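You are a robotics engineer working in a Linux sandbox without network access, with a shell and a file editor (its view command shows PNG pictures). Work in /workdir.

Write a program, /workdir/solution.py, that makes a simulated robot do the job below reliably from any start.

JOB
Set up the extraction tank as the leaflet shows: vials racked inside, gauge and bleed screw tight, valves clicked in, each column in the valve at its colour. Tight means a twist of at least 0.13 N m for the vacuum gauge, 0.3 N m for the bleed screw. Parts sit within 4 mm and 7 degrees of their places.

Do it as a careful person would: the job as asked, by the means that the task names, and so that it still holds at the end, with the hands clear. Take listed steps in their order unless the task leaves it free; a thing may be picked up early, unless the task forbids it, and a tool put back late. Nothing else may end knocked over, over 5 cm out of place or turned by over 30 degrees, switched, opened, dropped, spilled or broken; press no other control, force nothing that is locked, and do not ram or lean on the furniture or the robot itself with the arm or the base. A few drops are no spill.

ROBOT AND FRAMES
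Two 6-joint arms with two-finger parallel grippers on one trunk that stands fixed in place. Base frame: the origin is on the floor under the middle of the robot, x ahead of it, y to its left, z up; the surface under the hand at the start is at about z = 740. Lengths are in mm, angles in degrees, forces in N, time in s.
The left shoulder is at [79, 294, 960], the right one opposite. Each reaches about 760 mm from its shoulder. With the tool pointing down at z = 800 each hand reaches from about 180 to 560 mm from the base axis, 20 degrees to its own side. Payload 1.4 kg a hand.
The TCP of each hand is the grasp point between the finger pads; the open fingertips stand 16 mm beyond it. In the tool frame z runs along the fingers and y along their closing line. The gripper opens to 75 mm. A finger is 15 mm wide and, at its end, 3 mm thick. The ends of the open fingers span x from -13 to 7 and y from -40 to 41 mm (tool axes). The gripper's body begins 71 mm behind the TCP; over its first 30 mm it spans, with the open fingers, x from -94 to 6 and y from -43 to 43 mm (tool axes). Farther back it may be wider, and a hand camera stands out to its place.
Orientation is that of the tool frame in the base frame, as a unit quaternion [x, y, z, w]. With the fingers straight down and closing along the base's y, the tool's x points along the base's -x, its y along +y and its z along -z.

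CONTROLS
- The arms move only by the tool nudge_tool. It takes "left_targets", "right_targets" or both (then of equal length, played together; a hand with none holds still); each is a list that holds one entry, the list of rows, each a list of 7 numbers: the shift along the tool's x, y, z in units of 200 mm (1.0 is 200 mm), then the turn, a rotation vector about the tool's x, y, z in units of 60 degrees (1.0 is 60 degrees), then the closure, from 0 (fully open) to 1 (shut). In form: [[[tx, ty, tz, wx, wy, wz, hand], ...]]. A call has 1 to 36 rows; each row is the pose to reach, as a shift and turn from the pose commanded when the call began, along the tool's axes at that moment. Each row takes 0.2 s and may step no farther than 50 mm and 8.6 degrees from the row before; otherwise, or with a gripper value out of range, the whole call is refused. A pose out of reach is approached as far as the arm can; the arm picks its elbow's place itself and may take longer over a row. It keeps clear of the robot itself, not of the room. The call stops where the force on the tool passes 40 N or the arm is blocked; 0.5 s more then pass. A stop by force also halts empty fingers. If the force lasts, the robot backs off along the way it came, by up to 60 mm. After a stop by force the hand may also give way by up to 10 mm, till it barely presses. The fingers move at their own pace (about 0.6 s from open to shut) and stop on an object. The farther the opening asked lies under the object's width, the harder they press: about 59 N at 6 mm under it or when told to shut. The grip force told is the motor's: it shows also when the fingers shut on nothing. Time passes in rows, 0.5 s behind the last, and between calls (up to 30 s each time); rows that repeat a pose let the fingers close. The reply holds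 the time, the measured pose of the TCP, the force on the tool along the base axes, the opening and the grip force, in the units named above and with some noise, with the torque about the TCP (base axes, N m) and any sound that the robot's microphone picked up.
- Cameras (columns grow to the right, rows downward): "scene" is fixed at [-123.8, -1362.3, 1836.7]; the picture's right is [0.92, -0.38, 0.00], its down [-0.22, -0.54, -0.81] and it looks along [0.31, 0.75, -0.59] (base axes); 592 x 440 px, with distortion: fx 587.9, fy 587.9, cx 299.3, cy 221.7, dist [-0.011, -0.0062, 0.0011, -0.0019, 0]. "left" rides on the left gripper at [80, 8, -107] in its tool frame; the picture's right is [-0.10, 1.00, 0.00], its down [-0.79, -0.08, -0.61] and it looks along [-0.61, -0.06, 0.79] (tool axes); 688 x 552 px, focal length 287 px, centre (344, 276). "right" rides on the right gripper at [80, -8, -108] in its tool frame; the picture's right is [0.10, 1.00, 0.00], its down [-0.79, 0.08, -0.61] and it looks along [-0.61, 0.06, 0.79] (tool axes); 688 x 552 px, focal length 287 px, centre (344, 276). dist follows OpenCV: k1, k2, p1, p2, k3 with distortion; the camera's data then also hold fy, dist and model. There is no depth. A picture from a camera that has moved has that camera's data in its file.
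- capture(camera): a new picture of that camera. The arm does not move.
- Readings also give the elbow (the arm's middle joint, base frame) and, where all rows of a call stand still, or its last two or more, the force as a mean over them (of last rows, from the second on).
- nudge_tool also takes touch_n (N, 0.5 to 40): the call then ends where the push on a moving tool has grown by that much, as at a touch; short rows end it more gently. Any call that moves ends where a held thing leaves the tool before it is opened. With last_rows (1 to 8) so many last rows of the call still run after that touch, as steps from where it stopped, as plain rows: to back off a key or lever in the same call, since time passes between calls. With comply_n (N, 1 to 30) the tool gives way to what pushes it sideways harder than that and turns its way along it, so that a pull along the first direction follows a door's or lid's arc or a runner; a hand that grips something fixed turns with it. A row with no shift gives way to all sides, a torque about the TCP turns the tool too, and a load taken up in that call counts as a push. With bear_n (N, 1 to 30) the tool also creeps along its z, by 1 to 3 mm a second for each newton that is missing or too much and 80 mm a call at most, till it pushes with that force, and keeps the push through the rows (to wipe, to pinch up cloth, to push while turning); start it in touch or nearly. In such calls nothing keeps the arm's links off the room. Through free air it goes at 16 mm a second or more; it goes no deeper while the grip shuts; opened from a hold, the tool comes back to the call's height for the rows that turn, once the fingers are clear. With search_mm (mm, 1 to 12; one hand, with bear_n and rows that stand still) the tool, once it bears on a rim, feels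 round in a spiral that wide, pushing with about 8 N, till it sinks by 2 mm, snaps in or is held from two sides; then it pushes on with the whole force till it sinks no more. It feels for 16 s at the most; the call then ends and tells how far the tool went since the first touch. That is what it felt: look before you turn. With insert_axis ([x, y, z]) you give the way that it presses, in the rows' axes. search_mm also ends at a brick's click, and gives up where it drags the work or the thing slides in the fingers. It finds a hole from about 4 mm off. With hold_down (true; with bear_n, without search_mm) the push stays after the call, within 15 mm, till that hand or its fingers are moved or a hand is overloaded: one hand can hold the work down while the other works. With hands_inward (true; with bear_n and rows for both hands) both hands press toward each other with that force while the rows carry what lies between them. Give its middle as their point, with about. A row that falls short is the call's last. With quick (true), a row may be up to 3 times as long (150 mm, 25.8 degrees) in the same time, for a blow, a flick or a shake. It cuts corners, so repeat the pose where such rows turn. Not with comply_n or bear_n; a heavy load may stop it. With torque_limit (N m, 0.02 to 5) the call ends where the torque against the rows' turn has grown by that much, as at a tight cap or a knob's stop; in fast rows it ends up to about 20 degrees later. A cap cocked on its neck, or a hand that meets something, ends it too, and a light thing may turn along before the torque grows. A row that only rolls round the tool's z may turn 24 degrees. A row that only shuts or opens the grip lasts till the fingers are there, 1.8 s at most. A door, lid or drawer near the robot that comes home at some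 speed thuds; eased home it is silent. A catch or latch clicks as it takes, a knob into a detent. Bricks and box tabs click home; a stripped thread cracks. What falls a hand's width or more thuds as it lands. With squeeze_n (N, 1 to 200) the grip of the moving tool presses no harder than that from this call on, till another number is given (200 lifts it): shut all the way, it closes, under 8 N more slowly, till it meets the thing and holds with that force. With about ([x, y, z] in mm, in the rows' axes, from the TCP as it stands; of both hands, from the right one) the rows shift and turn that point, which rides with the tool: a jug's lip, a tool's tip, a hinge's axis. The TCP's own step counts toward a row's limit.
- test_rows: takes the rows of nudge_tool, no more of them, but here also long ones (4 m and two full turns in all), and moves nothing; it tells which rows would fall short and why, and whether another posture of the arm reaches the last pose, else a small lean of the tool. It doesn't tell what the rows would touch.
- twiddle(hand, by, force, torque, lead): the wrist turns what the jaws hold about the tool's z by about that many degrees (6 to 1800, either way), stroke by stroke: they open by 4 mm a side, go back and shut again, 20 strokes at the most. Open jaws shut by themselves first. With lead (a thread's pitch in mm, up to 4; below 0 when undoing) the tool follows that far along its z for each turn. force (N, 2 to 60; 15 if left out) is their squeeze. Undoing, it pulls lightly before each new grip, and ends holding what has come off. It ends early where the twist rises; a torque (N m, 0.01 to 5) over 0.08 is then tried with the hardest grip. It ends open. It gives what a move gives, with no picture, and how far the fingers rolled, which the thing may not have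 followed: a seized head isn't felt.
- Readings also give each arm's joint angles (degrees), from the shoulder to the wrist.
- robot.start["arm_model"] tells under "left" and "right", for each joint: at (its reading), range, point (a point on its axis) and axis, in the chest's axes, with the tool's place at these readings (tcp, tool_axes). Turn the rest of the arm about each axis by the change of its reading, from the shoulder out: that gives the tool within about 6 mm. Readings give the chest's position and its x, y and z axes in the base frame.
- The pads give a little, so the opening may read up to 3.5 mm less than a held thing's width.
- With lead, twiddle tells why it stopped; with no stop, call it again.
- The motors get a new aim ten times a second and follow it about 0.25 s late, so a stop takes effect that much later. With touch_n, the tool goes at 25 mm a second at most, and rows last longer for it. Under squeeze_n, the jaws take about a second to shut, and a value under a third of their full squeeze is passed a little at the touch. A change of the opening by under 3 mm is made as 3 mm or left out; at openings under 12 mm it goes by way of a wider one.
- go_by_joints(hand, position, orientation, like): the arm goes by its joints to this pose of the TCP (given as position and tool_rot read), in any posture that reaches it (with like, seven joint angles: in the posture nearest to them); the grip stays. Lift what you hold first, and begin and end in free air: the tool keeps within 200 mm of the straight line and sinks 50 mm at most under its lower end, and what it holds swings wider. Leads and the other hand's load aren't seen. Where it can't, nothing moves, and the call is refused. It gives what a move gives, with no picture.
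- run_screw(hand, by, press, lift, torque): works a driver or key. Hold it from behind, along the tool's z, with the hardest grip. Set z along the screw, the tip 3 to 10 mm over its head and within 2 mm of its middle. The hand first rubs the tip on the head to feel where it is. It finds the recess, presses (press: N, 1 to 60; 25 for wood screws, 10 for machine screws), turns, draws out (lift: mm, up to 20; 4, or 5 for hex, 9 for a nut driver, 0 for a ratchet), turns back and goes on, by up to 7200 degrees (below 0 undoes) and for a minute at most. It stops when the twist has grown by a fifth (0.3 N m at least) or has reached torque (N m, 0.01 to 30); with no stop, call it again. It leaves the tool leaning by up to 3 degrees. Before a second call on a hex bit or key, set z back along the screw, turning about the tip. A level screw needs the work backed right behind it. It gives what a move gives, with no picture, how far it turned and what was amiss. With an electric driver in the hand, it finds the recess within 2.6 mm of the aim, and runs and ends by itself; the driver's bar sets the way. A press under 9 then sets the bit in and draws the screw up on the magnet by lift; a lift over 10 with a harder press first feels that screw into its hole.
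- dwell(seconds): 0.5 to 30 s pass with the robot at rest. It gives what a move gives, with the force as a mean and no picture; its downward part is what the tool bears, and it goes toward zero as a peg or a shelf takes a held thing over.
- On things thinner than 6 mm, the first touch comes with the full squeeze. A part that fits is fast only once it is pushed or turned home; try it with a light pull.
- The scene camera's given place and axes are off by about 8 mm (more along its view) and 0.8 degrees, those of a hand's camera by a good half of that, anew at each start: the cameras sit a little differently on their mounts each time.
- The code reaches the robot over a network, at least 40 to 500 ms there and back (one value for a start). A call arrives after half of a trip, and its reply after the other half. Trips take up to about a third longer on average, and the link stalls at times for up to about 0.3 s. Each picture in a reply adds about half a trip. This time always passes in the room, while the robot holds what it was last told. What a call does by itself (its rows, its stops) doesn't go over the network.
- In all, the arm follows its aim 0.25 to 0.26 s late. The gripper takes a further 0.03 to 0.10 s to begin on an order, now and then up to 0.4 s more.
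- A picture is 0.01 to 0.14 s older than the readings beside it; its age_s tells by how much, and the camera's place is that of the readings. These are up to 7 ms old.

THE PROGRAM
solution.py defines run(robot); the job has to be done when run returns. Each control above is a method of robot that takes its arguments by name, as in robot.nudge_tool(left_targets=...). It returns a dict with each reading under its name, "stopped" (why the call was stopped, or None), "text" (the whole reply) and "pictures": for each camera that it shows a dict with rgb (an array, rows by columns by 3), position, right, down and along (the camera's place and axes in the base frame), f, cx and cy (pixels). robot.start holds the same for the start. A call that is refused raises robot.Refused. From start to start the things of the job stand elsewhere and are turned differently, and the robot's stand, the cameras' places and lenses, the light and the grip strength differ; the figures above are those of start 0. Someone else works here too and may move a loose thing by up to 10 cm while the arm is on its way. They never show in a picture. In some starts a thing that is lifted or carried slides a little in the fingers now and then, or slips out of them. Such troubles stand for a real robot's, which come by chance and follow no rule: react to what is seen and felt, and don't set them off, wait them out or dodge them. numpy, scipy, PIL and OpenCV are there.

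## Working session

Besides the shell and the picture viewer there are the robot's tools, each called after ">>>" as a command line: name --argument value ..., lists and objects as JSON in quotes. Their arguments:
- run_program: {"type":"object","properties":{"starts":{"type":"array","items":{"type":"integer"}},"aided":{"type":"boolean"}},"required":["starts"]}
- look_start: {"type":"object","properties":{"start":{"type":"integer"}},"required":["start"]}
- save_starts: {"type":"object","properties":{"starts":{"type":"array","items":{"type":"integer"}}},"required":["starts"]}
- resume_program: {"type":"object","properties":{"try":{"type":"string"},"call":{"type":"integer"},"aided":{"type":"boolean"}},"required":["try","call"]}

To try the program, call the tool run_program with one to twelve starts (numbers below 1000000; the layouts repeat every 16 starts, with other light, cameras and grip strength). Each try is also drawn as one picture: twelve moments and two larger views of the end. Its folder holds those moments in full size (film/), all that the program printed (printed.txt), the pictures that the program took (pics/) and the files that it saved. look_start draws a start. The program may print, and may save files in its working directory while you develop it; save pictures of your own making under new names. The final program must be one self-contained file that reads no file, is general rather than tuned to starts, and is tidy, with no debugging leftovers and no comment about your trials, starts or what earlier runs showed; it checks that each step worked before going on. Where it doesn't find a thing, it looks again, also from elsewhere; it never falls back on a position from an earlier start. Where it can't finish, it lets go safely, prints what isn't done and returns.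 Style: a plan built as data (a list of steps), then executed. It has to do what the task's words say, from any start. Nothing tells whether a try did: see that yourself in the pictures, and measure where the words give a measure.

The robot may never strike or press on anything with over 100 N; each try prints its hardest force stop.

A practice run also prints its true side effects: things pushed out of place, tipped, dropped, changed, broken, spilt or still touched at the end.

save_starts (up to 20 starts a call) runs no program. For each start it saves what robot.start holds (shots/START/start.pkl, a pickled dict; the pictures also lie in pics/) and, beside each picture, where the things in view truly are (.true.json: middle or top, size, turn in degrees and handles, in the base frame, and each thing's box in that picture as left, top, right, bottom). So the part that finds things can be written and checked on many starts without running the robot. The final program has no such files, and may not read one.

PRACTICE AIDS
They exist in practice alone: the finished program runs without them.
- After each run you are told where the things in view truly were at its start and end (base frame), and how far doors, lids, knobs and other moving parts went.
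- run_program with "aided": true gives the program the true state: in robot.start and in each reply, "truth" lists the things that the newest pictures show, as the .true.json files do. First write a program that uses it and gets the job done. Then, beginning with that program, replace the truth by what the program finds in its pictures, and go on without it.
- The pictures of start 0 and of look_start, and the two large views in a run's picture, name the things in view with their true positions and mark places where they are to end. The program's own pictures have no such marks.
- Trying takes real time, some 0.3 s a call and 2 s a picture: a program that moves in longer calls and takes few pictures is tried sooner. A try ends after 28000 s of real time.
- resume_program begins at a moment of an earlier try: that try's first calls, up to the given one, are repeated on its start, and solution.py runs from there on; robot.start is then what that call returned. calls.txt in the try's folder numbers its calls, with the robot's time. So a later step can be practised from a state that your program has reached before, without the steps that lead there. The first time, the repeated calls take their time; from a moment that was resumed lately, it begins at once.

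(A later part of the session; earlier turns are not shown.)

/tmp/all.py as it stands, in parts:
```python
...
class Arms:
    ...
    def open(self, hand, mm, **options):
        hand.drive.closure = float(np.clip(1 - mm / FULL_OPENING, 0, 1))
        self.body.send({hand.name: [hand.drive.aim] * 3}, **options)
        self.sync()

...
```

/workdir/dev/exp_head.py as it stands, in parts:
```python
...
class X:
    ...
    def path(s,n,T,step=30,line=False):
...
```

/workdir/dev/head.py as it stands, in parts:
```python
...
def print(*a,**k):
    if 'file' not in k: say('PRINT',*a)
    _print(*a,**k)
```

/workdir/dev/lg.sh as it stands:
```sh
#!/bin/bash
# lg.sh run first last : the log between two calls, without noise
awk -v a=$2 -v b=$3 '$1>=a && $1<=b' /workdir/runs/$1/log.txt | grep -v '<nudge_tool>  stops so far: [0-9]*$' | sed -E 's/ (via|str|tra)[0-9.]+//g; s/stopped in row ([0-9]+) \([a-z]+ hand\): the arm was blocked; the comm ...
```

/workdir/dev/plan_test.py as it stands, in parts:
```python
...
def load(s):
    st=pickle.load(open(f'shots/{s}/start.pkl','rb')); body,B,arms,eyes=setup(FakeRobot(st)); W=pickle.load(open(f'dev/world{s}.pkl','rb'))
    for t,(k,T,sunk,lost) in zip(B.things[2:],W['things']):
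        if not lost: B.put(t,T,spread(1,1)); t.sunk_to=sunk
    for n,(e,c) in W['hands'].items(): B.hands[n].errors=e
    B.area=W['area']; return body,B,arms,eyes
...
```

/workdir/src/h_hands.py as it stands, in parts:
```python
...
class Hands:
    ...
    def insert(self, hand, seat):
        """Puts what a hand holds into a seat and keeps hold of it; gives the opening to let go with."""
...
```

```bash
cd /workdir; dev/lg.sh 012_start14 513 800 170
```

```text
513 stays screw [420.4 -289.5 869.7] -> [420.1 -289. 868.2] axis [0. 0. 1.] lid
513 tightened screw [0.5 0.6 -1.5] lean 0.1
513 STEP valve 1 clicked in
513 plan valve [604.3 24.8 759.9] axis [-0. -0. 1.] left a30 w14 [-0.5 0. 30.4] cost 3.2 0.6s
516 look l 
524 straddle (599 27 779 y-30 p30) err [-1.4 -0. -0.4] open 28
525 grasp 13.7/14.4 57N
527 look l val0.87 shift [0.1 -0.1 1. ] 0.5deg
529 look l val0.86 shift [-0.1 -0.1 0.4] 0.7deg
529 carry (421 -105 911 y-90 p30) open 13.7 [4.4 4.8 29.9] lean 0.9
531 look r rac0.49 val0.91 shift [0.6 0. -3. ] 0.3deg
532 side look [4.9 -4.2 29.9] -> [4.2 -3.2 30.7] lean 0.9
536 lower [-0.2 -0.5 14. ] -> [-0.5 -0.8 6.6] F [1.7 -0.8 5.4]
537 push 5 [-1.2 -0.1 4.2] F [-1.1 1.5 6.6] lean 0.1
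539 look l tan0.46 val0.71 shift [1.3 0. 0.7] 1.2deg
540 <nudge_tool> heard: snap
540 push 12 [-1.6 1.2 -1.5] F [1.5 -1. 12.8] lean 1.3
541 entered [0.4 -0.7 -0. ] lean 0.8 fast
545 look l 
545 put valve [0.4 0.1 0.8] lean 1.8
545 STEP valve 2 clicked in
545 plan valve [331.8 -450.2 746.7] axis [-0.7 0.8 0. ] right a-45 w14 [4.6 0. 27.3] cost 9.6 0.9s
548 look r 
550 straddle (320 -437 756 y-49 p44) err [-1.3 1.2 0.1] open 28
551 grasp 13.0/14.4 57N
553 look r val0.82 shift [-0.9 0. -0.8] 1.5deg
556 look r val0.74 shift [-0.4 -0. -0.3] 1.2deg
556 carry (411 -139 901 y-211 p-46) open 13.0 [0.7 1.2 21.5] lean 1.9
557 <nudge_tool> left hand out of reach, approached as far as the arm can: row 28 (row 28: the arm would meet the other arm; short by 3.0 mm and 1.0 degrees)
559 look l val0.92 shift [0.6 -0. 0.9] 0.9deg
560 side look [1.2 -0.6 21.5] -> [2.2 -0.2 21.4] lean 1.0
562 lower [-0.3 0.1 14. ] -> [0.8 -0.7 8. ] F [-2.4 0.1 4.9]
563 push 5 [-0.3 0.5 6.3] F [1. -0.3 6. ] lean 0.8
565 look r val0.67 shift [-0.9 -0.1 -0.3] 1.1deg
565 entered [-0.7 -0.5 7.1] lean 0.2 
569 look r 
569 put valve [-0.4 -0.4 7.3] lean 1.1
569 upright valve right a15 [0. 0. 25.5]
571 look r 
573 straddle (414 -142 884 y15 p15) err [-0.7 -0.9 0.2] open 28
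574 grasp 13.2/14.4 57N
575 push 12 [-1.1 -0.4 3.6] F [0. 1.3 11.9] lean 0.0
576 <nudge_tool> heard: snap
576 push 18 [-1.5 -0.6 -1.7] F [0.6 0.1 18.4] lean 0.3
581 look r rac0.52
581 STEP valve 3 clicked in
581 plan valve [339.8 36.9 746.1] axis [-0.1 -1. 0. ] left a65 w14 [-3.2 0. 29.2] cost 9.8 15.1s
585 look l lid0.42
591 straddle (336 22 756 y-115 p-23) err [-0.8 1. 0.9] open 22
592 grasp 13.0/14.4 57N
594 look l lid0.41 rac0.59 val0.99 shift [-0.7 0.2 0.5] 0.9deg
597 look l tan0.34 rac0.32 val1.00 shift [-0.4 -0. 0.8] 0.7deg
597 carry (410 -172 901 y-14 p64) open 13.0 [-1.3 3.9 24.2] lean 0.8
597 side look [4. 1.5 24.2] -> [4. 1.5 24.2] lean 0.8
599 lower [0.3 -0.1 16. ] -> [1.6 -1. 9. ] F [-1.5 1.3 1.5]
600 push 5 [0.7 -0.9 4.8] F [0.5 0. 5.1] lean 0.8
602 look l tan0.33 rac0.28 val1.00 shift [-0.4 -0. 0.6] 0.6deg
602 entered [1.1 3.2 6.5] lean 1.6 
606 look l 
606 put valve [0.1 0.4 6.3] lean 4.1
606 upright valve right a15 [0. 0. 25.5]
610 look r 
612 straddle (416 -178 884 y15 p15) err [0.1 0.1 1.1] open 28
613 grasp 13.7/14.4 57N
614 push 12 [0.2 -0.3 2.3] F [0. 0.3 11.5] lean 0.3
615 <nudge_tool> heard: snap
615 push 18 [-0.3 -0.9 -2.2] F [-1.6 -1.8 19.1] lean 0.8
620 look r rac0.53
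620 STEP valve 4 clicked in
620 plan valve [385.6 47.9 745.9] axis [-0.7 0.7 -0. ] left a90 w32 [-4.5 2. 16.1] cost 12.3 STOP [360.8 13.7 747.2] None 18.4s
624 look l
628 <nudge_tool> the left forearm leant on something, up to 5 N
628 straddle (382 45 756 y-137 p-15) err [1.2 -2. 1.3] open 46
629 grasp 31.7/32.1 57N
631 look l val0.95 shift [-0.3 -0.1 0.1] 0.6deg
632 carry (351 21 785 y-135 p0) open 31.7 [-26.3 0.4 -3.7] lean 0.7
634 lower [-1.5 1. 6. ] -> [-1.6 1.9 -1.1] F [-1.9 2.3 0.3]
638 look l val0.37
638 put valve [1.1 0.6 2.9] lean 0.7
638 plan valve [347.1 26.8 746.3] axis [-0.7 0.7 0. ] right a55 w14 [-2.5 0. 29.7] cost 6.3 0.7s
643 look r rac0.50
649 straddle (334 38 754 y-225 p-35) err [0. -0.3 2.2] open 28
650 grasp 13.2/14.4 57N
652 look r rac0.45 val0.99 shift [0.7 0.5 0.2] 1.1deg
654 look r tan0.44 rac0.41 val1.00 shift [-0.3 0. 0.4] 0.2deg
654 carry (405 -215 897 y15 p56) open 13.0 [1.7 -2.1 18.2] lean 0.5
656 look l val0.90 shift [0.4 -0. -0.8] 0.2deg
657 side look [-2.3 -1.6 18.2] -> [-4. -2.2 17.4] lean 0.2
662 lower [-0. -0.2 14.3] -> [0.4 0.1 7.8] F [-6.7 -1.8 8.3]
663 push 5 [-0.5 0.1 6.9] F [-0.2 0. 6.7] lean 1.1
665 look r tan0.39 rac0.40 pur0.57 val1.00 shift [-0.4 -0. 0.8] 0.8deg
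665 entered [-0.3 1.2 7.6] lean 1.9 
668 <nudge_tool> heard: thud, thud
669 look r val0.32
669 relocate valve
670 <nudge_tool> heard: thud, thud
675 not shown valve [0.21, 0.2, 0.23]
675 not shown valve [0.2, 0.3, 0.26]
675 COMB valve
685 RELOCATED valve [418.5 -211.1 869.3] -> [413.2 66.7 750.2] axis [1. 0.2 -0.1] None
685 NOT PUT valve [-273.8 -17.9 -93.6] lean 96.8
685 plan valve [413.2 66.7 750.2] axis [1. 0.2 -0.1] left a90 w32 [-4.5 -2. 16.1] cost 19.3 STOP [360.8 13.7 747.2] None 12.5s
689 look l val0.08
689 relocate valve
695 not shown valve [0.07, 0.03, 0.23]
695 not shown valve [0.07, 0.03, 0.23]
695 RELOCATED valve [413.2 66.7 750.2] -> [408.9 -49.3 748.5] axis [-0. 1. -0.2] None
695 MOVED valve
695 NOT PUT valve [-4.5 21.7 -89.7] lean 46.0
695 plan valve [408.9 -49.3 748.5] axis [-0. 1. -0.2] NO PLAN 17.1s
695 plan valve [408.9 -49.3 748.5] axis [-0. 1. -0.2] NO PLAN TIGHT 17.4s
695 plan valve [511. -14. 745.1] axis [-1. 0. 0.] right a-75 w14 [4.9 0. 24.7] cost 6.5 STOP [541.5 -114.9 747.2] None 9.6s
695 plan purple [461.1 90.7 780.2] axis [0. -0. 1.] left a-15 w15 [0. 0. 32.] cost 3.5 STOP [364.2 90.8 744.8] strip 14.7s
695 plan red [521.3 114.8 774.6] axis [0. -0. 1.] left a-15 w15 [3.1 0. 48.8] cost 4.5 STOP [364.2 90.8 744.8] strip 14.4s
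695 PRINT Taking another valve, since no hand can bring the valve to its place.
695 plan valve [511. -14. 745.1] axis [-1. 0. 0.] right a-75 w14 [4.9 0. 24.7] cost 12.0 STOP [541.5 -114.9 747.2] None 12.7s
698 look r 
700 straddle (500 -11 757 y0 p13) err [0.5 0.5 -0. ] open 22
701 grasp 13.0/14.4 57N
703 look r val0.80 shift [0.5 0. -0.3] 0.1deg
704 carry (539 -144 775 y90 p15) open 12.7 [-17.3 -1.8 2.8] lean 0.3
706 lower [0.5 -1.3 7.4] -> [0.1 -0.7 2.4] F [0.8 0.2 0.6]
710 look r rac0.47
710 put valve [1.3 -0.3 1.2] lean 2.1
710 plan valve [541.3 -132.1 746.5] axis [0. -1. 0.] right a55 w14 [-2.5 0. 29.7] cost 6.2 1.3s
713 look r rac0.37 val0.19
715 straddle (541 -148 755 y-90 p-34) err [-0.2 -0. 1. ] open 28
716 grasp 13.0/14.4 57N
718 look r rac0.39 val0.99 val0.11 shift [0. 0.1 0.3] 0.2deg
720 look r tan0.41 rac0.32 pur0.54 val0.99 shift [-0.5 0.1 0.8] 0.5deg
720 carry (409 -211 903 y15 p55) open 13.0 [-2.8 0.6 24.5] lean 0.6
722 look l rac0.45 val0.87 shift [0.3 -0. -0.5] 0.9deg
723 side look [0.6 2.9 24.5] -> [-0.6 2.9 23.5] lean 0.6
726 lower [0.3 -0.3 16.5] -> [0.7 0.1 8. ] F [-9.4 -3.7 11. ]
727 push 5 [-0.8 0.2 6.5] F [-2.5 -1.2 6.9] lean 1.1
729 look r rac0.32 pur0.39 val1.00 shift [-0.4 0. 0.6] 0.7deg
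729 NOT ENTERED [-0.2 1. 8. ] lean 2.1 
731 look r tan0.40 rac0.32 pur0.40 val0.99 shift [-0.1 0. 0.3] 0.5deg
733 lower [0.5 0.2 11.5] -> [1.8 -0. 8.2] F [-7.7 -2.8 9.8]
734 push 5 [0.2 0. 6.6] F [-0.7 -0.9 9. ] lean 0.4
736 look r tan0.42 rac0.30 pur0.33 val1.00 shift [-0.3 0. 0.4] 0.3deg
736 NOT ENTERED [-0.5 1.8 7.7] lean 1.1 
738 look r rac0.33 pur0.38 val1.00 shift [-0.3 0.1 0.5] 0.1deg
740 look l rac0.42 val0.69 shift [0.4 -0. -1.3] 0.1deg
741 side look [0.7 0.4 24.7] -> [0.2 0.1 26.8] lean 1.8
744 lower [0. -0. 13.4] -> [0.9 0.3 8.1] F [-6.4 -3. 9. ]
745 push 5 [-0.3 0.8 7.1] F [-2.7 -0.4 6.8] lean 0.7
747 look r tan0.43 rac0.35 pur0.36 val1.00 shift [0.2 0. 0.3] 0.4deg
747 NOT ENTERED [-0.4 1.2 7.9] lean 0.6 
749 look r tan0.40 rac0.33 pur0.51 val1.00 shift [-0.4 0. 0.6] 0.6deg
752 lower [1.4 1.2 14.8] -> [2.1 1.1 8. ] F [-6.9 -2.5 7.6]
753 push 5 [1.2 1.1 6.9] F [-2.2 -1.4 6.5] lean 1.1
755 look r tan0.44 rac0.33 pur0.44 val1.00 shift [0.1 -0. -0. ] 0.6deg
755 NOT ENTERED [-0.6 2. 7.8] lean 0.3 
757 look r rac0.38 pur0.48 val1.00 shift [-0.2 0. 0.3] 0.3deg
761 lower [-1.7 -0.1 13.4] -> [2.3 0.8 9. ] F [-5.1 -1. 6.8]
762 push 5 [1.5 0.8 7.9] F [-4.8 -1.4 11.1] lean 1.3
764 look r tan0.35 rac0.32 pur0.40 val1.00 shift [-0.2 -0. 0.2] 0.3deg
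764 NOT ENTERED [-0.9 2.6 8.7] lean 1.2 
766 look r tan0.59 rac0.39 pur0.46 val0.98 shift [-0.1 -0.1 0.1] 0.2deg
768 look l rac0.44 val0.87 shift [1.2 -0.1 -2.2] 1.4deg
769 side look [2.8 1.6 24.7] -> [0.9 1.1 26.3] lean 0.7
772 lower [0. 1.5 13.3] -> [0.4 0.9 8.1] F [-7.7 -2. 9.9]
773 push 5 [-0.8 0.2 6.7] F [-0.9 0.4 7. ] lean 0.8
775 look r tan0.55 rac0.31 pur0.33 val0.99 shift [-0.5 0. 1. ] 1.5deg
775 NOT ENTERED [-0.3 1.4 7.8] lean 2.9 
777 look r rac0.41 pur0.48 val0.97 shift [-0.2 0. 0.4] 0.2deg
779 lower [0.7 -1. 15.6] -> [7.5 1.1 10.1] F [-0.3 -0.1 2.3]
780 push 5 [6.7 1. 9.2] F [-2. -1.1 8.8] lean 2.2
781 NOT ENTERED [-0.6 8.3 10.5] lean 2.7 
783 look r tan0.42 rac0.36 pur0.56 val0.97 val0.15 shift [0. -0. 0.1] 0.5deg
785 lower [2.2 0.3 13.4] -> [2.6 0.4 7.6] F [-8.6 -4. 10.1]
786 push 5 [1.2 0.1 6.1] F [-3.3 -1.5 7.5] lean 0.6
788 look r tan0.33 rac0.33 pur0.35 val1.00 shift [-0.3 0.1 0.3] 0.2deg
788 NOT ENTERED [-0.6 2.9 7.7] lean 1.3 
790 look r rac0.34 pur0.43 val1.00 shift [-0.1 0.1 0.1] 0.2deg
792 lower [-2.9 -1.1 12.9] -> [1.9 0.5 8.5] F [-3.2 0.4 5.1]
793 push 5 [0.9 0.1 7.3] F [0.1 0.5 4.8] lean 1.4
795 look r tan0.31 rac0.35 pur0.41 val0.99 shift [-0.1 -0. 0.2] 0.1deg
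795 NOT ENTERED [-0.6 2.6 8.6] lean 2.0 
797 look r rac0.34 pur0.46 val0.98 shift [0. -0. -0.3] 0.1deg
797 PRINT Trying again, since the valve doesn't go into the lid.
800 look r tan0.59 val0.95 shift [-0.1 -0. 0.2] 0.1deg
```

```bash
cd /workdir; cat dev/show.py dev/calls.py; export OPENBLAS_NUM_THREADS=1; cd dev; python calls.py 012_start14 658 670
```

```text
"""show.py run call[,call..] [scale] [crop radius] [kind]: pictures of a run with the belief drawn in"""
from rep import *
def picture(run,call,s=1.,r=None,kind=None,wire=True,cache={}):
    if run not in cache: cache[run]=pickle.load(open(f'runs/{run}/calls.pkl','rb'))[1],pickle.load(open(f'runs/{run}/looks.pkl','rb'))
    calls,L=cache[run]; k=max(i for i in range(min(call,len(calls))) if calls[i][0]=='capture'); p=list(full(calls[k][2])['pictures'].values())[0]
    im=np.ascontiguousarray(cv2.resize(p['rgb'][...,::-1],None,fx=s,fy=s,interpolation=cv2.INTER_CUBIC)); c=np.array([344,276]); at=np.array([344,150])
    for l in [l for l in L if l['call']==k+1]:
        eye=l['eye']; best=1e9
        for kd,T,sh in l['things']:
            P=(apply(T,SHAPES[kd].edges(apply(inverse(T),eye[:3,3]),3 if s<3 else 1.5)[0])-eye[:3,3])@eye[:3,:3]; P=P[P[:,2]>30]
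            px=c-.5+p['f']*P[:,:2]/P[:,2:]
            if kd==kind and len(P) and P[:,2].mean()<best: best=P[:,2].mean(); at=px.mean(0)
            for q in px[(np.abs(px-c)<400).all(1)] if wire else (): cv2.circle(im,tuple(np.round(((q+.5)*s-.5)*16).astype(int)),int(7*s**.5),(0,255,0) if sh is None or sh>.55 else (0,0,255),-1,cv2.LINE_AA,4)
    if r: x,y=int(np.clip(at[0],r,688-r)*s),int(np.clip(at[1],r,552-r)*s); r=int(r*s); im=im[y-r:y+r,x-r:x+r]
    im=np.ascontiguousarray(im[::-1,::-1]); cv2.putText(im,'%s %d'%(run[-7:],k+1),(4,14),0,.45,(0,255,255),1); return im
if __name__=='__main__':
    a=sys.argv[1:]; s=float(a[2]) if len(a)>2 else .7; r=int(a[3]) if len(a)>3 else None
    ims=[picture(a[0],int(c.rstrip('n')),s,r,a[4] if len(a)>4 else None,c[-1]!='n') for c in a[1].split(',')]
    sheet(ims,max(1,min(len(ims),1500//ims[0].shape[1])),'v/a.png')
"""calls.py run a b: told poses, lags and forces of some calls"""
from rep import *
np.set_printoptions(precision=1,suppress=True,linewidth=190)
run,a,b=sys.argv[1],int(sys.argv[2]),int(sys.argv[3])
start,calls=pickle.load(open(f'runs/{run}/calls.pkl','rb'))
for i in range(a,b):
    n,k,r=calls[i][:3]
    if n=='capture' or isinstance(r,str): print(i+1,n); continue
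    for h in('left','right'):
        if h+'_targets' in k:
            rows=np.array(k[h+'_targets'][0]); print(i+1,h[0],len(rows),'d',rows[-1,:3]*200,'p',np.array(r[h+'_position']),'q',np.array(r[h+'_joint angles'])[JOINTS],'F',np.array(r[h+'_contact_force']),'o',r[h+'_opening'],r['stopped'] or '')Traceback (most recent call last):
  File "/workdir/dev/calls.py", line 5, in <module>
    start,calls=pickle.load(open(f'runs/{run}/calls.pkl','rb'))
                            ~~~~^^^^^^^^^^^^^^^^^^^^^^^^^^^^^^
FileNotFoundError: [Errno 2] No such file or directory: 'runs/012_start14/calls.pkl'
```

```bash
cd /workdir; export OPENBLAS_NUM_THREADS=1; python dev/calls.py 012_start14 658 670; python dev/show.py 012_start14 656,665,665n,669,729,729n 4 60 valve
```

```text
659 r 4 d [ 1.3  0.4 -0.7] p [ 413.5 -207.9  896.2] q [ 14.5  -6.2 148.9 -19.7  89.1  -2. ] F [-1.  -0.4  1.8] o 13.0 
660 r 4 d [ 0.4 -9.  -0.5] p [ 413.6 -212.6  894.6] q [ 14.1  -6.2 148.9 -19.2  89.9  -1.8] F [-0.5  0.5  0.7] o 13.0 
661 r 4 d [-1.8  3.1 -0.1] p [ 414.1 -211.5  896.8] q [ 14.   -6.4 148.9 -19.4  89.5  -1.7] F [-1.4 -0.8  1.2] o 13.0 
662 r 4 d [10.8  0.1  6.6] p [ 414.1 -211.5  890.2] q [ 13.8  -5.1 150.2 -22.6  89.1  -1.6] F [-6.7 -1.8  8.3] o 13.0 
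663 r 3 d [34.1  1.2 -8.3] p [ 413.1 -211.8  888.9] q [ 13.7  -5.1 150.3 -22.5  88.8  -1.5] F [-0.2  0.   6.7] o 13.0 
664 r 3 d [-38.6  -1.    0.3] p [ 413.9 -211.8  890.3] q [ 13.6  -5.2 150.3 -22.7  88.6  -1.5] F [-3.  -0.5  2.7] o 13.0 
665 capture
666 r 2 d [-0.5 -0.2  0.1] p [ 413.9 -211.8  890.3] q [ 13.5  -5.2 150.3 -22.7  88.6  -1.5] F [-1.4 -0.7  2.8] o 13.0 
667 r 3 d [0. 0. 0.] p [ 414.7 -212.5  891. ] q [ 13.2  -5.2 150.3 -22.9  88.2  -1.5] F [-0.5  0.9  1.6] o 26.9 
668 r 4 d [-40.6  -1.  -26.4] p [ 411.7 -213.7  930.1] q [ 13.1 -12.9 145.8 -11.   88.2  -1.6] F [ 0.3  1.4 -1.6] o 26.9 
669 capture
670 r 13 d [-44.3  13.  -56.2] p [ 385.8 -207.  1003.8] q [15.6 15.5 80.6 74.  89.4  0.6] F [-3.  -1.5 -1.3] o 74.4 
```

View /workdir/v/a.png

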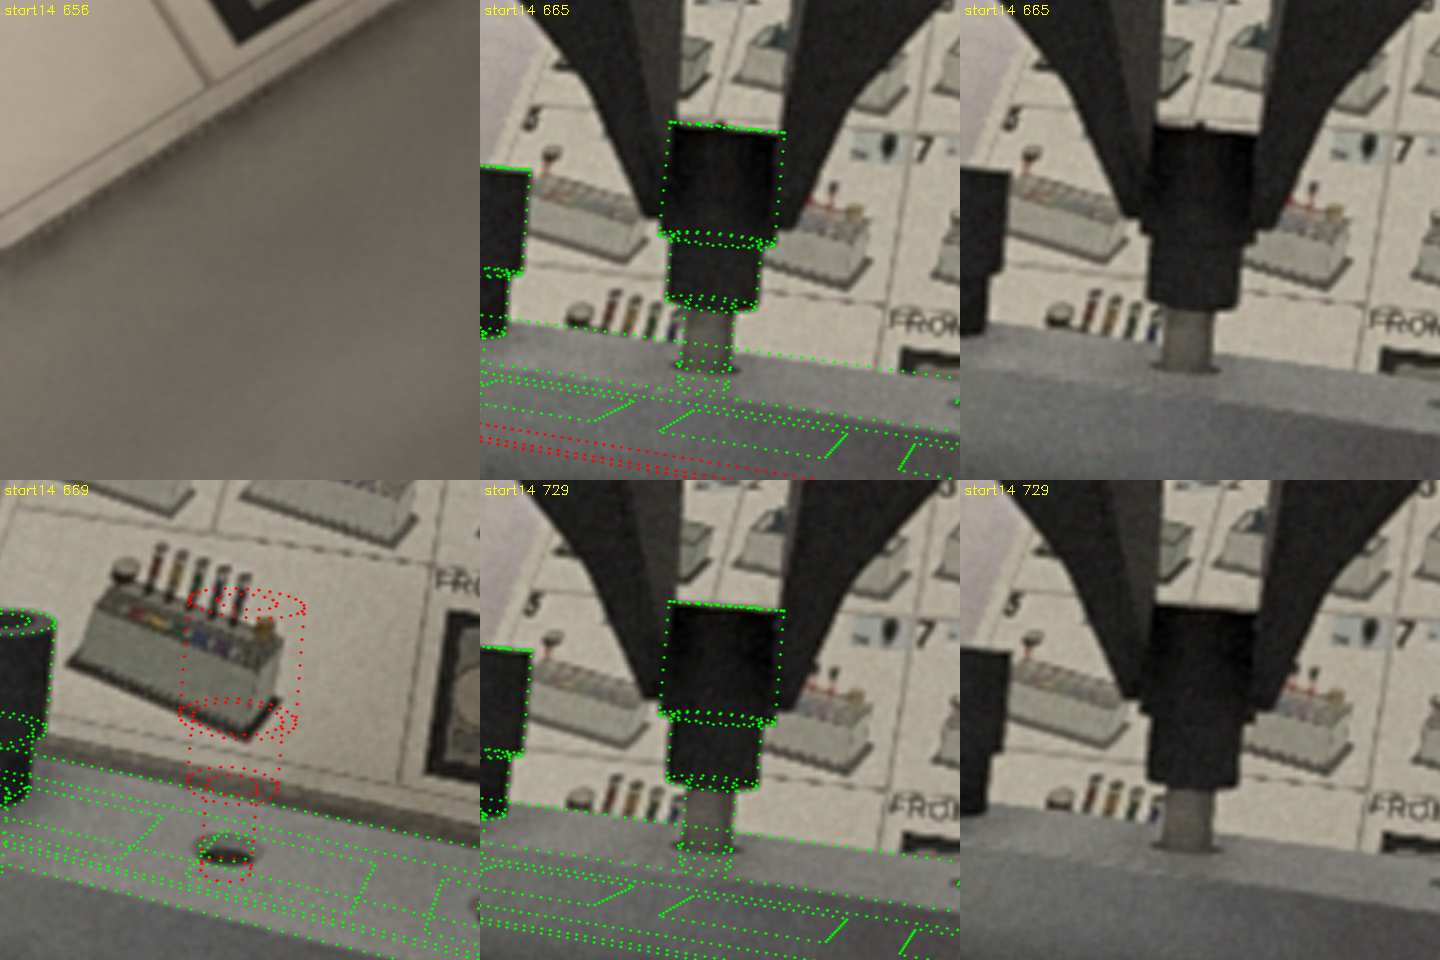

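```bash
cd /workdir; export OPENBLAS_NUM_THREADS=1; cat > /tmp/q3.py <<'E'
import sys; sys.path.insert(0,'dev')
import pickle,numpy as np,glob
np.set_printoptions(precision=1,suppress=True,linewidth=190)
for run in ['012_start14','012_start2','012_start9','012_start1']:
    start,calls=pickle.load(open(f'runs/{run}/calls.pkl','rb'))
    if run.endswith('14'): print(np.array(start['arm_model']['right']['range']).T)
    for h in('left','right'):
        Q=np.array([c[2][h+'_joint angles'] for c in calls if not isinstance(c[2],str) and h+'_joint angles' in c[2]])
        print(run,h,Q.min(0),Q.max(0),np.sort(Q[:,3])[-200::25])
E
python /tmp/q3.py; python dev/calls.py 012_start14 724 729;  python dev/calls.py 012_start14 776 781
```

```text
[[-148.  -88.    0.    2.  -88.    2. -118.]
 [ 173.  118.    0.  175.   88.  178.  118.]]
012_start14 left [-35.1 -23.3   0.   24.7 -18.6  49.2 -89.8] [ 68.2  73.2   0.  118.5  79.2 132.1  70.8] [104.9 105.  105.  105.  105.  105.1 105.7 108.4]
012_start14 right [ -33.8  -19.6    0.    29.7  -40.9   48.1 -110.4] [ 67.1  72.5   0.  159.9  83.8 136.7 108.3] [118.3 121.2 123.2 129.1 147.6 148.6 149.4 150.3]
012_start2 left [ -34.6  -21.2    0.    39.6  -17.8   45.3 -109.8] [ 66.   65.6   0.  146.9  79.3 113.6 107.5] [103.4 103.4 103.4 107.3 108.2 109.1 114.1 115.8]
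012_start2 right [ -34.2  -19.6    0.    34.7  -39.7   48.7 -109.2] [ 56.7  56.9   0.  153.2  84.1 128.1 111.6] [101.9 102.1 102.2 102.3 102.4 102.4 106.3 132.9]
012_start9 left [ -34.4  -17.8    0.    22.7  -29.8   51.4 -106.6] [ 69.5  78.    0.  158.2  83.2 151.  110.7] [103.1 103.1 103.1 103.9 109.2 117.  120.5 128.3]
012_start9 right [ -34.6   -9.7    0.    33.1  -23.7   53.1 -107.1] [ 60.6  70.3   0.  142.1  83.5 106.7 109.5] [103.3 103.4 103.4 103.5 103.5 107.4 112.9 127. ]
012_start1 left [ -35.2  -24.9    0.    29.1   -2.    51.6 -105.1] [ 65.1  69.4   0.  107.   79.4 135.4  77.3] [104.8 104.9 105.  105.1 106.7 107.  107.  107. ]
012_start1 right [-37.4  -9.    0.   31.7 -37.3  33.7 -94.9] [ 54.   69.8   0.  149.4  83.6 117.8  66.8] [100.5 102.8 109.7 112.8 117.8 120.4 130.7 138.8]
725 r 4 d [-0.2  6.6 -1.6] p [ 414.2 -209.7  898.7] q [ 13.8  -6.6 148.4 -18.7  88.4  -1.6] F [-0.5 -0.1  0.8] o 13.0 
726 r 4 d [12.3  0.   7.5] p [ 414.  -209.4  890.1] q [ 13.8  -4.9 150.3 -23.   88.4  -1.6] F [-9.4 -3.7 11. ] o 13.0 
727 r 3 d [34.2  1.5 -8.4] p [ 412.7 -209.3  888.7] q [ 13.8  -5.  150.5 -23.   88.3  -1.5] F [-2.5 -1.2  6.9] o 13.0 
728 r 3 d [-37.9  -0.6   0.3] p [ 413.5 -209.2  889.9] q [ 13.8  -5.  150.5 -23.3  88.3  -1.6] F [-4.  -2.7  5.8] o 13.0 
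729 capture
777 capture
778 r 4 d [18.1  0.6  7.3] p [ 414.4 -210.9  898. ] q [ 13.8  -6.4 147.7 -17.5  89.   -1.6] F [-0.1  0.   1.5] o 13.0 
779 r 4 d [11.6  0.3  7.4] p [ 420.  -209.3  892.2] q [ 13.7  -4.1 149.2 -23.3  88.7  -1.6] F [-0.3 -0.1  2.3] o 13.0 
780 r 3 d [29.9  1.5 -3.9] p [ 419.1 -209.5  891.2] q [ 13.6  -4.1 149.7 -24.   88.4  -1.7] F [-2.  -1.1  8.8] o 13.0 
781 r 3 d [-38.8  -1.5   0.2] p [ 420.4 -210.   892.6] q [ 13.2  -4.1 149.8 -24.5  87.6  -2.1] F [ 0.6 -0.4  2.2] o 13.0 
```

```bash
cd /workdir; dev/lg.sh 012_start14 800 1500 150 | grep -v "look [rl]" | grep -v "lower\|push 5" | head -120
```

```text
802 <nudge_tool> BLOCKED r10 the right forearm leant on something, up to 15 N | BLOCKED r10
803 carry (311 -199 784 y-269 p-36) open 13.0 [-24.6 1.5 -1.8] lean 0.9
809 relocate valve
815 stays valve [408.5 -49.4 748.6] -> [408.4 -49.6 748.3] axis [-0. 1. -0.2] None
815 plan valve [322. -211.2 747.6] axis [-0. 1. 0.] right a55 w14 [-2.5 0. 29.7] cost 8.7 2.5s
819 <nudge_tool> the right forearm leant on something, up to 6 N
819 straddle (321 -194 756 y-269 p-34) err [2.4 1.7 1.4] open 28
820 grasp 13.0/14.4 57N
824 carry (408 -213 906 y15 p56) open 13.0 [0.4 0.7 23.5] lean 0.9
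827 side look [0.5 -0.3 23.5] -> [-0.5 0.1 22.8] lean 0.7
832 NOT ENTERED [0. 0.9 7.8] lean 1.4 
842 NOT ENTERED [-0. 1.5 7.8] lean 1.4 
847 side look [0.6 -0.3 24. ] -> [0.5 -1.1 25.8] lean 1.8
853 NOT ENTERED [-0. 1.1 7.7] lean 0.5 
861 entered [-0.6 2.6 7.1] lean 0.8 
865 NOT PUT valve [-0.1 1.2 9.6] lean 2.2
865 relocate valve
871 stays valve [420.2 -211. 871.7] -> [419.4 -211.3 871.6] axis [-0. -0. 1.] lid
871 plan valve [419.4 -211.3 871.6] axis [-0. -0. 1.] right a0 w14 [0. 0. 25.5] cost 0.2 0.8s
875 straddle (418 -211 888 y15 p0) err [-0.1 -0. 0.3] open 28
876 grasp 13.2/14.4 58N
880 carry (419 -211 902 y15 p-1) open 13.2 [0.8 -0.6 27.5] lean 1.0
883 side look [-0.7 -0.8 27.5] -> [0.2 0.1 24.4] lean 0.8
888 NOT ENTERED [0.3 -0.9 10.3] lean 0.1 
896 NOT ENTERED [0.2 -0. 10.5] lean 0.1 
901 side look [-0.5 -0.4 26.9] -> [2.3 0.4 25.7] lean 1.3
906 NOT ENTERED [0.1 0.2 8.9] lean 0.7 
914 NOT ENTERED [0.2 -0.1 9.1] lean 0.4 
921 NOT ENTERED [0.4 -0.8 10. ] lean 0.8 
926 side look [-0.4 -0.2 22. ] -> [2.2 0.5 21.1] lean 1.4
931 NOT ENTERED [-0.1 0.2 8.7] lean 0.4 
939 NOT ENTERED [0.7 -0.9 10. ] lean 0.6 
945 NOT ENTERED [-1. 3.5 12.5] lean 0.4 
953 NOT ENTERED [1.7 -1.7 12.9] lean 0.2 
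955 PRINT Trying again, since the valve doesn't go into the lid.
960 carry (369 92 799 y-30 p-4) open 13.2 [4.1 2.6 26.2] lean 1.1
960 side look [4.2 2.6 26.2] -> [4.2 2.6 26.2] lean 1.1
968 NOT ENTERED [5.7 6.6 12.1] lean 2.3 
978 entered [-0.6 0.1 3.9] lean 0.5 
982 plan valve [362.4 90.8 766.4] axis [-0. 0. 1.] right a15 w14 [0. 0. 25.5] cost 0.6 0.8s
986 straddle (362 87 778 y45 p15) err [0.7 -0.4 0.4] open 28
987 grasp 13.4/14.4 57N
991 carry (413 -212 900 y15 p13) open 13.2 [1. -1.6 23. ] lean 0.4
994 side look [-1.7 -1. 23. ] -> [-1.6 -1.1 22.5] lean 0.5
1002 NOT ENTERED [-0.2 0.6 8.1] lean 0.7 
1012 NOT ENTERED [-0.1 0.6 8.5] lean 0.1 
1017 side look [-1.1 0.1 23. ] -> [-0.1 1. 24.3] lean 0.1
1023 NOT ENTERED [-0. 0.8 8.1] lean 0.4 
1031 NOT ENTERED [-0.1 0.5 8.1] lean 0.1 
1038 NOT ENTERED [-0.1 0.4 8.8] lean 0.9 
1043 side look [1. 0.1 25.6] -> [2.2 0. 26.7] lean 1.2
1049 NOT ENTERED [-0.1 0.7 8.1] lean 0.6 
1057 NOT ENTERED [-0. 0.6 8.5] lean 0.4 
1064 NOT ENTERED [-1.2 4.3 10.9] lean 0.3 
1071 NOT ENTERED [0.1 0.4 8.8] lean 0.2 
1073 PRINT Trying again, since the valve doesn't go into the lid.
1078 carry (366 90 806 y45 p14) open 13.2 [4.5 5.3 28.6] lean 1.4
1078 side look [4.5 5.4 28.5] -> [4.5 5.4 28.5] lean 1.4
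1086 entered [0.2 -0. 0.1] lean 0.1 
1090 plan valve [363.9 87.2 762.8] axis [-0. -0. 1.] right a15 w14 [0.8 0. 30.4] cost 1.1 0.8s
1094 straddle (362 85 783 y45 p15) err [0.1 -0.1 -0.4] open 28
1095 grasp 13.2/14.4 56N
1099 carry (412 -211 903 y15 p13) open 13.2 [1.4 -3.7 21. ] lean 0.6
1102 side look [-3.7 -1.4 21. ] -> [-3.1 -1.2 19.9] lean 0.8
1109 NOT ENTERED [-0.1 0.8 8.3] lean 0.7 
1116 NOT ENTERED [-0.1 0.5 8.2] lean 0.3 
1121 side look [-1.1 0.3 22.4] -> [0.5 0.9 23.7] lean 0.4
1126 NOT ENTERED [-0.2 0.8 8.1] lean 1.1 
1134 NOT ENTERED [-0.2 0.7 8.3] lean 0.3 
1144 NOT ENTERED [-0.2 0.3 8. ] lean 1.9 
1149 side look [-0.1 1.2 25.3] -> [1.1 1.8 26. ] lean 2.1
1154 NOT ENTERED [-0.3 0.8 8.3] lean 0.4 
1161 NOT ENTERED [0. 0.4 8.2] lean 0.6 
1168 NOT ENTERED [-0.2 0.7 8.7] lean 2.4 
1176 NOT ENTERED [-0.1 0.3 9.1] lean 1.4 
1178 PRINT Trying again, since the valve doesn't go into the lid.
1183 carry (363 85 810 y45 p13) open 13.0 [2.7 2.2 28.7] lean 1.1
1183 side look [2.7 2.4 28.7] -> [2.7 2.4 28.7] lean 1.1
1191 NOT ENTERED [1.7 3.6 10.4] lean 0.8 
1199 entered [0.4 -0.3 0.4] lean 0.3 
1203 plan valve [363.4 84.8 762.6] axis [-0. -0. 1.] right a30 w14 [0. 0. 25.5] cost 1.1 0.7s
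1207 straddle (360 81 777 y45 p30) err [-1.6 -1. -1.1] open 28
1208 grasp 13.2/14.4 57N
1212 carry (410 -210 897 y15 p29) open 13.2 [-1.9 -0.2 20.9] lean 0.3
1215 side look [-0.2 2. 20.9] -> [-1.7 1. 20.7] lean 0.7
1222 NOT ENTERED [-0.2 4.9 10.4] lean 1.6 
1230 push 12 [-0.7 0.1 3.8] F [1.2 0.1 11.2] lean 0.6
1231 push 18 [-2.4 0.1 1.2] F [-1.7 -0.9 18.9] lean 1.0
1232 push 24 [-6.3 -1. -5.4] F [-0.3 0.7 23. ] lean 2.1
1233 <nudge_tool> stopped in row 3 (right hand): the force on the tool passed its limit at 40 N (the readings are from after the stop); the commanded 
1233 push 30 [2. 1.1 -1.4] F [-0.6 -1.4 3. ] lean 0.5
1234 entered [-1. 2. -1.4] lean 0.5 fast
1238 put valve [-0.1 0.9 -0.1] lean 0.9
1238 STEP valve 5 clicked in
1238 plan valve [408.8 -49.7 748.3] axis [-0. 1. -0.2] NO PLAN 24.1s
1238 plan valve [408.8 -49.7 748.3] axis [-0. 1. -0.2] NO PLAN TIGHT 24.2s
1238 plan purple [462. 91.1 778.9] axis [0. 0. 1.] left a-15 w15 [0. 0. 32.] cost 3.5 STOP [363. 84.5 746.2] strip 20.3s
1238 plan red [522.1 115.1 774.1] axis [0. -0. 1.] left a-15 w15 [3.1 0. 48.8] cost 4.5 STOP [363. 84.5 746.2] strip 20.7s
1238 plan blue [471.2 162.9 774.1] axis [0. 0. 1.] left a-15 w15 [3.1 0. 48.8] cost 4.3 STOP [363. 84.5 746.2] strip 17.8s
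1238 PRINT Trouble with valve 5 clicked in: no hand can bring the valve to its place.
1238 plan valve [408.8 -49.7 748.3] axis [-0. 1. -0.2] NO PLAN 24.4s
1238 plan valve [408.8 -49.7 748.3] axis [-0. 1. -0.2] NO PLAN TIGHT 24.8s
1238 plan purple [462. 91.1 778.9] axis [0. 0. 1.] left a-15 w15 [0. 0. 32.] cost 3.5 STOP [363. 84.5 746.2] strip 21.2s
1238 plan red [522.1 115.1 774.1] axis [0. -0. 1.] left a-15 w15 [3.1 0. 48.8] cost 4.5 STOP [363. 84.5 746.2] strip 20.4s
1238 plan blue [471.2 162.9 774.1] axis [0. 0. 1.] left a-15 w15 [3.1 0. 48.8] cost 4.3 STOP [363. 84.5 746.2] strip 18.5s
1238 PRINT Trouble with valve 5 clicked in: no hand can bring the valve to its place.
1238 plan valve [408.8 -49.7 748.3] axis [-0. 1. -0.2] NO PLAN 24.8s
1238 plan valve [408.8 -49.7 748.3] axis [-0. 1. -0.2] NO PLAN TIGHT 26.0s
1238 plan purple [462. 91.1 778.9] axis [0. 0. 1.] left a-15 w15 [0. 0. 32.] cost 3.5 STOP [363. 84.5 746.2] strip 20.4s
1238 plan red [522.1 115.1 774.1] axis [0. -0. 1.] left a-15 w15 [3.1 0. 48.8] cost 4.5 STOP [363. 84.5 746.2] strip 19.6s
1238 plan blue [471.2 162.9 774.1] axis [0. 0. 1.] left a-15 w15 [3.1 0. 48.8] cost 4.3 STOP [363. 84.5 746.2] strip 18.0s
1238 PRINT Trouble with valve 5 clicked in: no hand can bring the valve to its place.
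1238 PRINT FAILED valve 5 clicked in
1238 STEP column 1 in its valve
1238 plan red [522.1 115.1 774.1] axis [0. -0. 1.] left a30 w15 [0. 0. 60.] cost 2.8 1.7s
1247 straddle (517 115 804 y-15 p30) err [-1.1 1.7 -2.7] open 32
1248 grasp 18.2/14.8 27N
1252 carry (416 -112 959 y-45 p34) open 18.2 [11.4 4.1 27.9] lean 1.4
1252 side look [4.3 -11.3 27.9] -> [4.3 -11.3 27.9] lean 1.4
1258 entered [0.6 1. -1.1] lean 0.2 
```

```bash
cd /workdir; grep "^1233" runs/012_start14/log.txt | cut -c1-400; dev/lg.sh 012_start2 26 290 150 | grep -v "look [rl]" | cut -c1-140 | awk '!seen[$0]++' | head -50
```

```text
1233  2326      <nudge_tool> stopped in row 3 (right hand): the force on the tool passed its limit at 40 N (the readings are from after the stop); the commanded pose is now the measured one heard: snap | stopped in row 3 (right hand): the force on the tool passed its limit at 40 N (the readings are from after the stop); the commanded pose is now the measured one
1233  2326     push 30 [ 2.   1.1 -1.4] F [-0.6 -1.4  3. ] lean 0.5
26 lost []
26 STEP drawing the tank within reach
26 STEP the rack in the tank
26 plan rack [236.7 -11.2 774.8] axis [0. 0. 1.] right a12 w28 [-17. 0. 48.] cost 9.6 0.2s
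31 straddle (237 -30 794 y-269 p12) err [-0.9 1. 0.6] open 42
32 grasp 27.7/28.0 56N
36 carry (478 -33 904 y-268 p13) open 27.7 [-0.1 -2.7 94.9] lean 0.4
40 lower [-1. 0.1 82.5] -> [-1. 0.3 67.4] F [5. 2.5 0.3]
42 lower [-1. 0.4 9.9] -> [-1.4 0.7 3.2] F [2.9 3.1 4.6]
43 push 5 [-3. 0.1 1.2] F [3. 1.6 7.1] lean 0.1
44 entered [0.2 3. 1.3] lean 0.1 
48 put rack [-1.2 1.7 1.3] lean 0.4
48 STEP drawing the tank nearer
48 plan lid [331.6 -28.8 758.8] axis [0. 0. 1.] left a0 w30 [2. 0. 25.] cost 0.4 0.0s
53 straddle (331 -29 772 y-86 p0) err [1.3 0.4 0.4] open 44
54 grasp 30.0/30.2 56N
57 carry (302 -30 792 y-90 p-0) open 30.0 [2.1 1.7 20.6] lean 0.1
59 lower [-1.5 0.2 3.9] -> [-2.1 0.4 -0.8] F [-1.1 1.6 0.4]
63 put lid [-0.3 -1.6 0.3] lean 0.1
63 plan valve [375.6 134.8 745.6] axis [0.9 -0.5 -0. ] right a90 w32 [-4.9 0.8 16.1] cost 16.4 STOP [460.8 -302.8 747.2] None 16.1s
70 straddle (373 130 755 y62 p30) err [-0.7 -1. -1. ] open 41
71 grasp 31.9/32.1 56N
75 carry (442 -303 779 y-90 p-0) open 31.5 [-21.2 -0.1 2.1] lean 0.6
77 lower [2.4 -1. 7.4] -> [2.4 -1.1 7.4] F [0.3 -0.9 1.2]
81 put valve [0.1 2.1 -2.4] lean 0.3
81 plan valve [484.6 -142.2 747.2] axis [-0.2 -1. -0. ] NO PLAN 13.6s
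81 plan valve [484.6 -142.2 747.2] axis [-0.2 -1. -0. ] right a82 w14 [0. 0. 25.5] cost 21.8 STOP [504.7 -214.8 747.2] None TIGHT 14.1s
100 PRINT Trying again, since the fingers don't get round the valve.
100 plan valve [484.5 -142.2 747.2] axis [-0.2 -1. -0. ] NO PLAN 11.8s
100 plan valve [484.5 -142.2 747.2] axis [-0.2 -1. -0. ] right a90 w14 [0. 0. 25.5] cost 25.5 STOP [504.7 -214.8 747.2] None TIGHT 12.1s
115 PRINT Trying again, since the fingers don't get round the valve.
115 plan valve [484.6 -142.2 747.2] axis [-0.2 -1. -0. ] NO PLAN 11.3s
115 plan valve [484.6 -142.2 747.2] axis [-0.2 -1. -0. ] right a90 w14 [0. 0. 25.5] cost 28.5 STOP [504.7 -214.8 747.2] None TIGHT 12.0s
132 PRINT Trying again, since the fingers don't get round the valve.
132 plan valve [484.6 -142.1 747.2] axis [-0.2 -1. -0. ] NO PLAN 12.2s
132 plan valve [484.6 -142.1 747.2] axis [-0.2 -1. -0. ] right a90 w14 [0. 0. 25.5] cost 31.5 STOP [504.7 -214.8 747.2] None TIGHT 12.8s
147 PRINT Trying again, since the fingers don't get round the valve.
147 PRINT Trouble with drawing the tank nearer: the valve stays in the way.
147 plan valve [484.6 -142.1 747.2] axis [-0.2 -1. -0. ] NO PLAN 11.5s
147 plan valve [484.6 -142.1 747.2] axis [-0.2 -1. -0. ] right a90 w14 [0. 0. 25.5] cost 34.5 STOP [504.7 -214.8 747.2] None TIGHT 12.3s
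162 PRINT Trying again, since the fingers don't get round the valve.
162 plan valve [484.6 -142.1 747.2] axis [-0.2 -1. -0. ] NO PLAN 13.2s
162 plan valve [484.6 -142.1 747.2] axis [-0.2 -1. -0. ] right a90 w14 [0. 0. 25.5] cost 37.5 STOP [504.7 -214.8 747.2] None TIGHT 13.9s
177 PRINT Trying again, since the fingers don't get round the valve.
177 plan valve [484.6 -142.1 747.2] axis [-0.2 -1. -0. ] NO PLAN 12.6s
177 plan valve [484.6 -142.1 747.2] axis [-0.2 -1. -0. ] right a82 w14 [0. 0. 25.5] cost 28.2 STOP [504.7 -214.8 747.2] None TIGHT 13.2s
192 PRINT Trying again, since the fingers don't get round the valve.
192 plan valve [484.6 -142.1 747.2] axis [-0.2 -1. -0. ] NO PLAN 12.6s
192 plan valve [484.6 -142.1 747.2] axis [-0.2 -1. -0. ] right a90 w14 [0. 0. 25.5] cost 40.5 STOP [504.7 -214.8 747.2] None TIGHT 13.5s
211 PRINT Trying again, since the fingers don't get round the valve.
```

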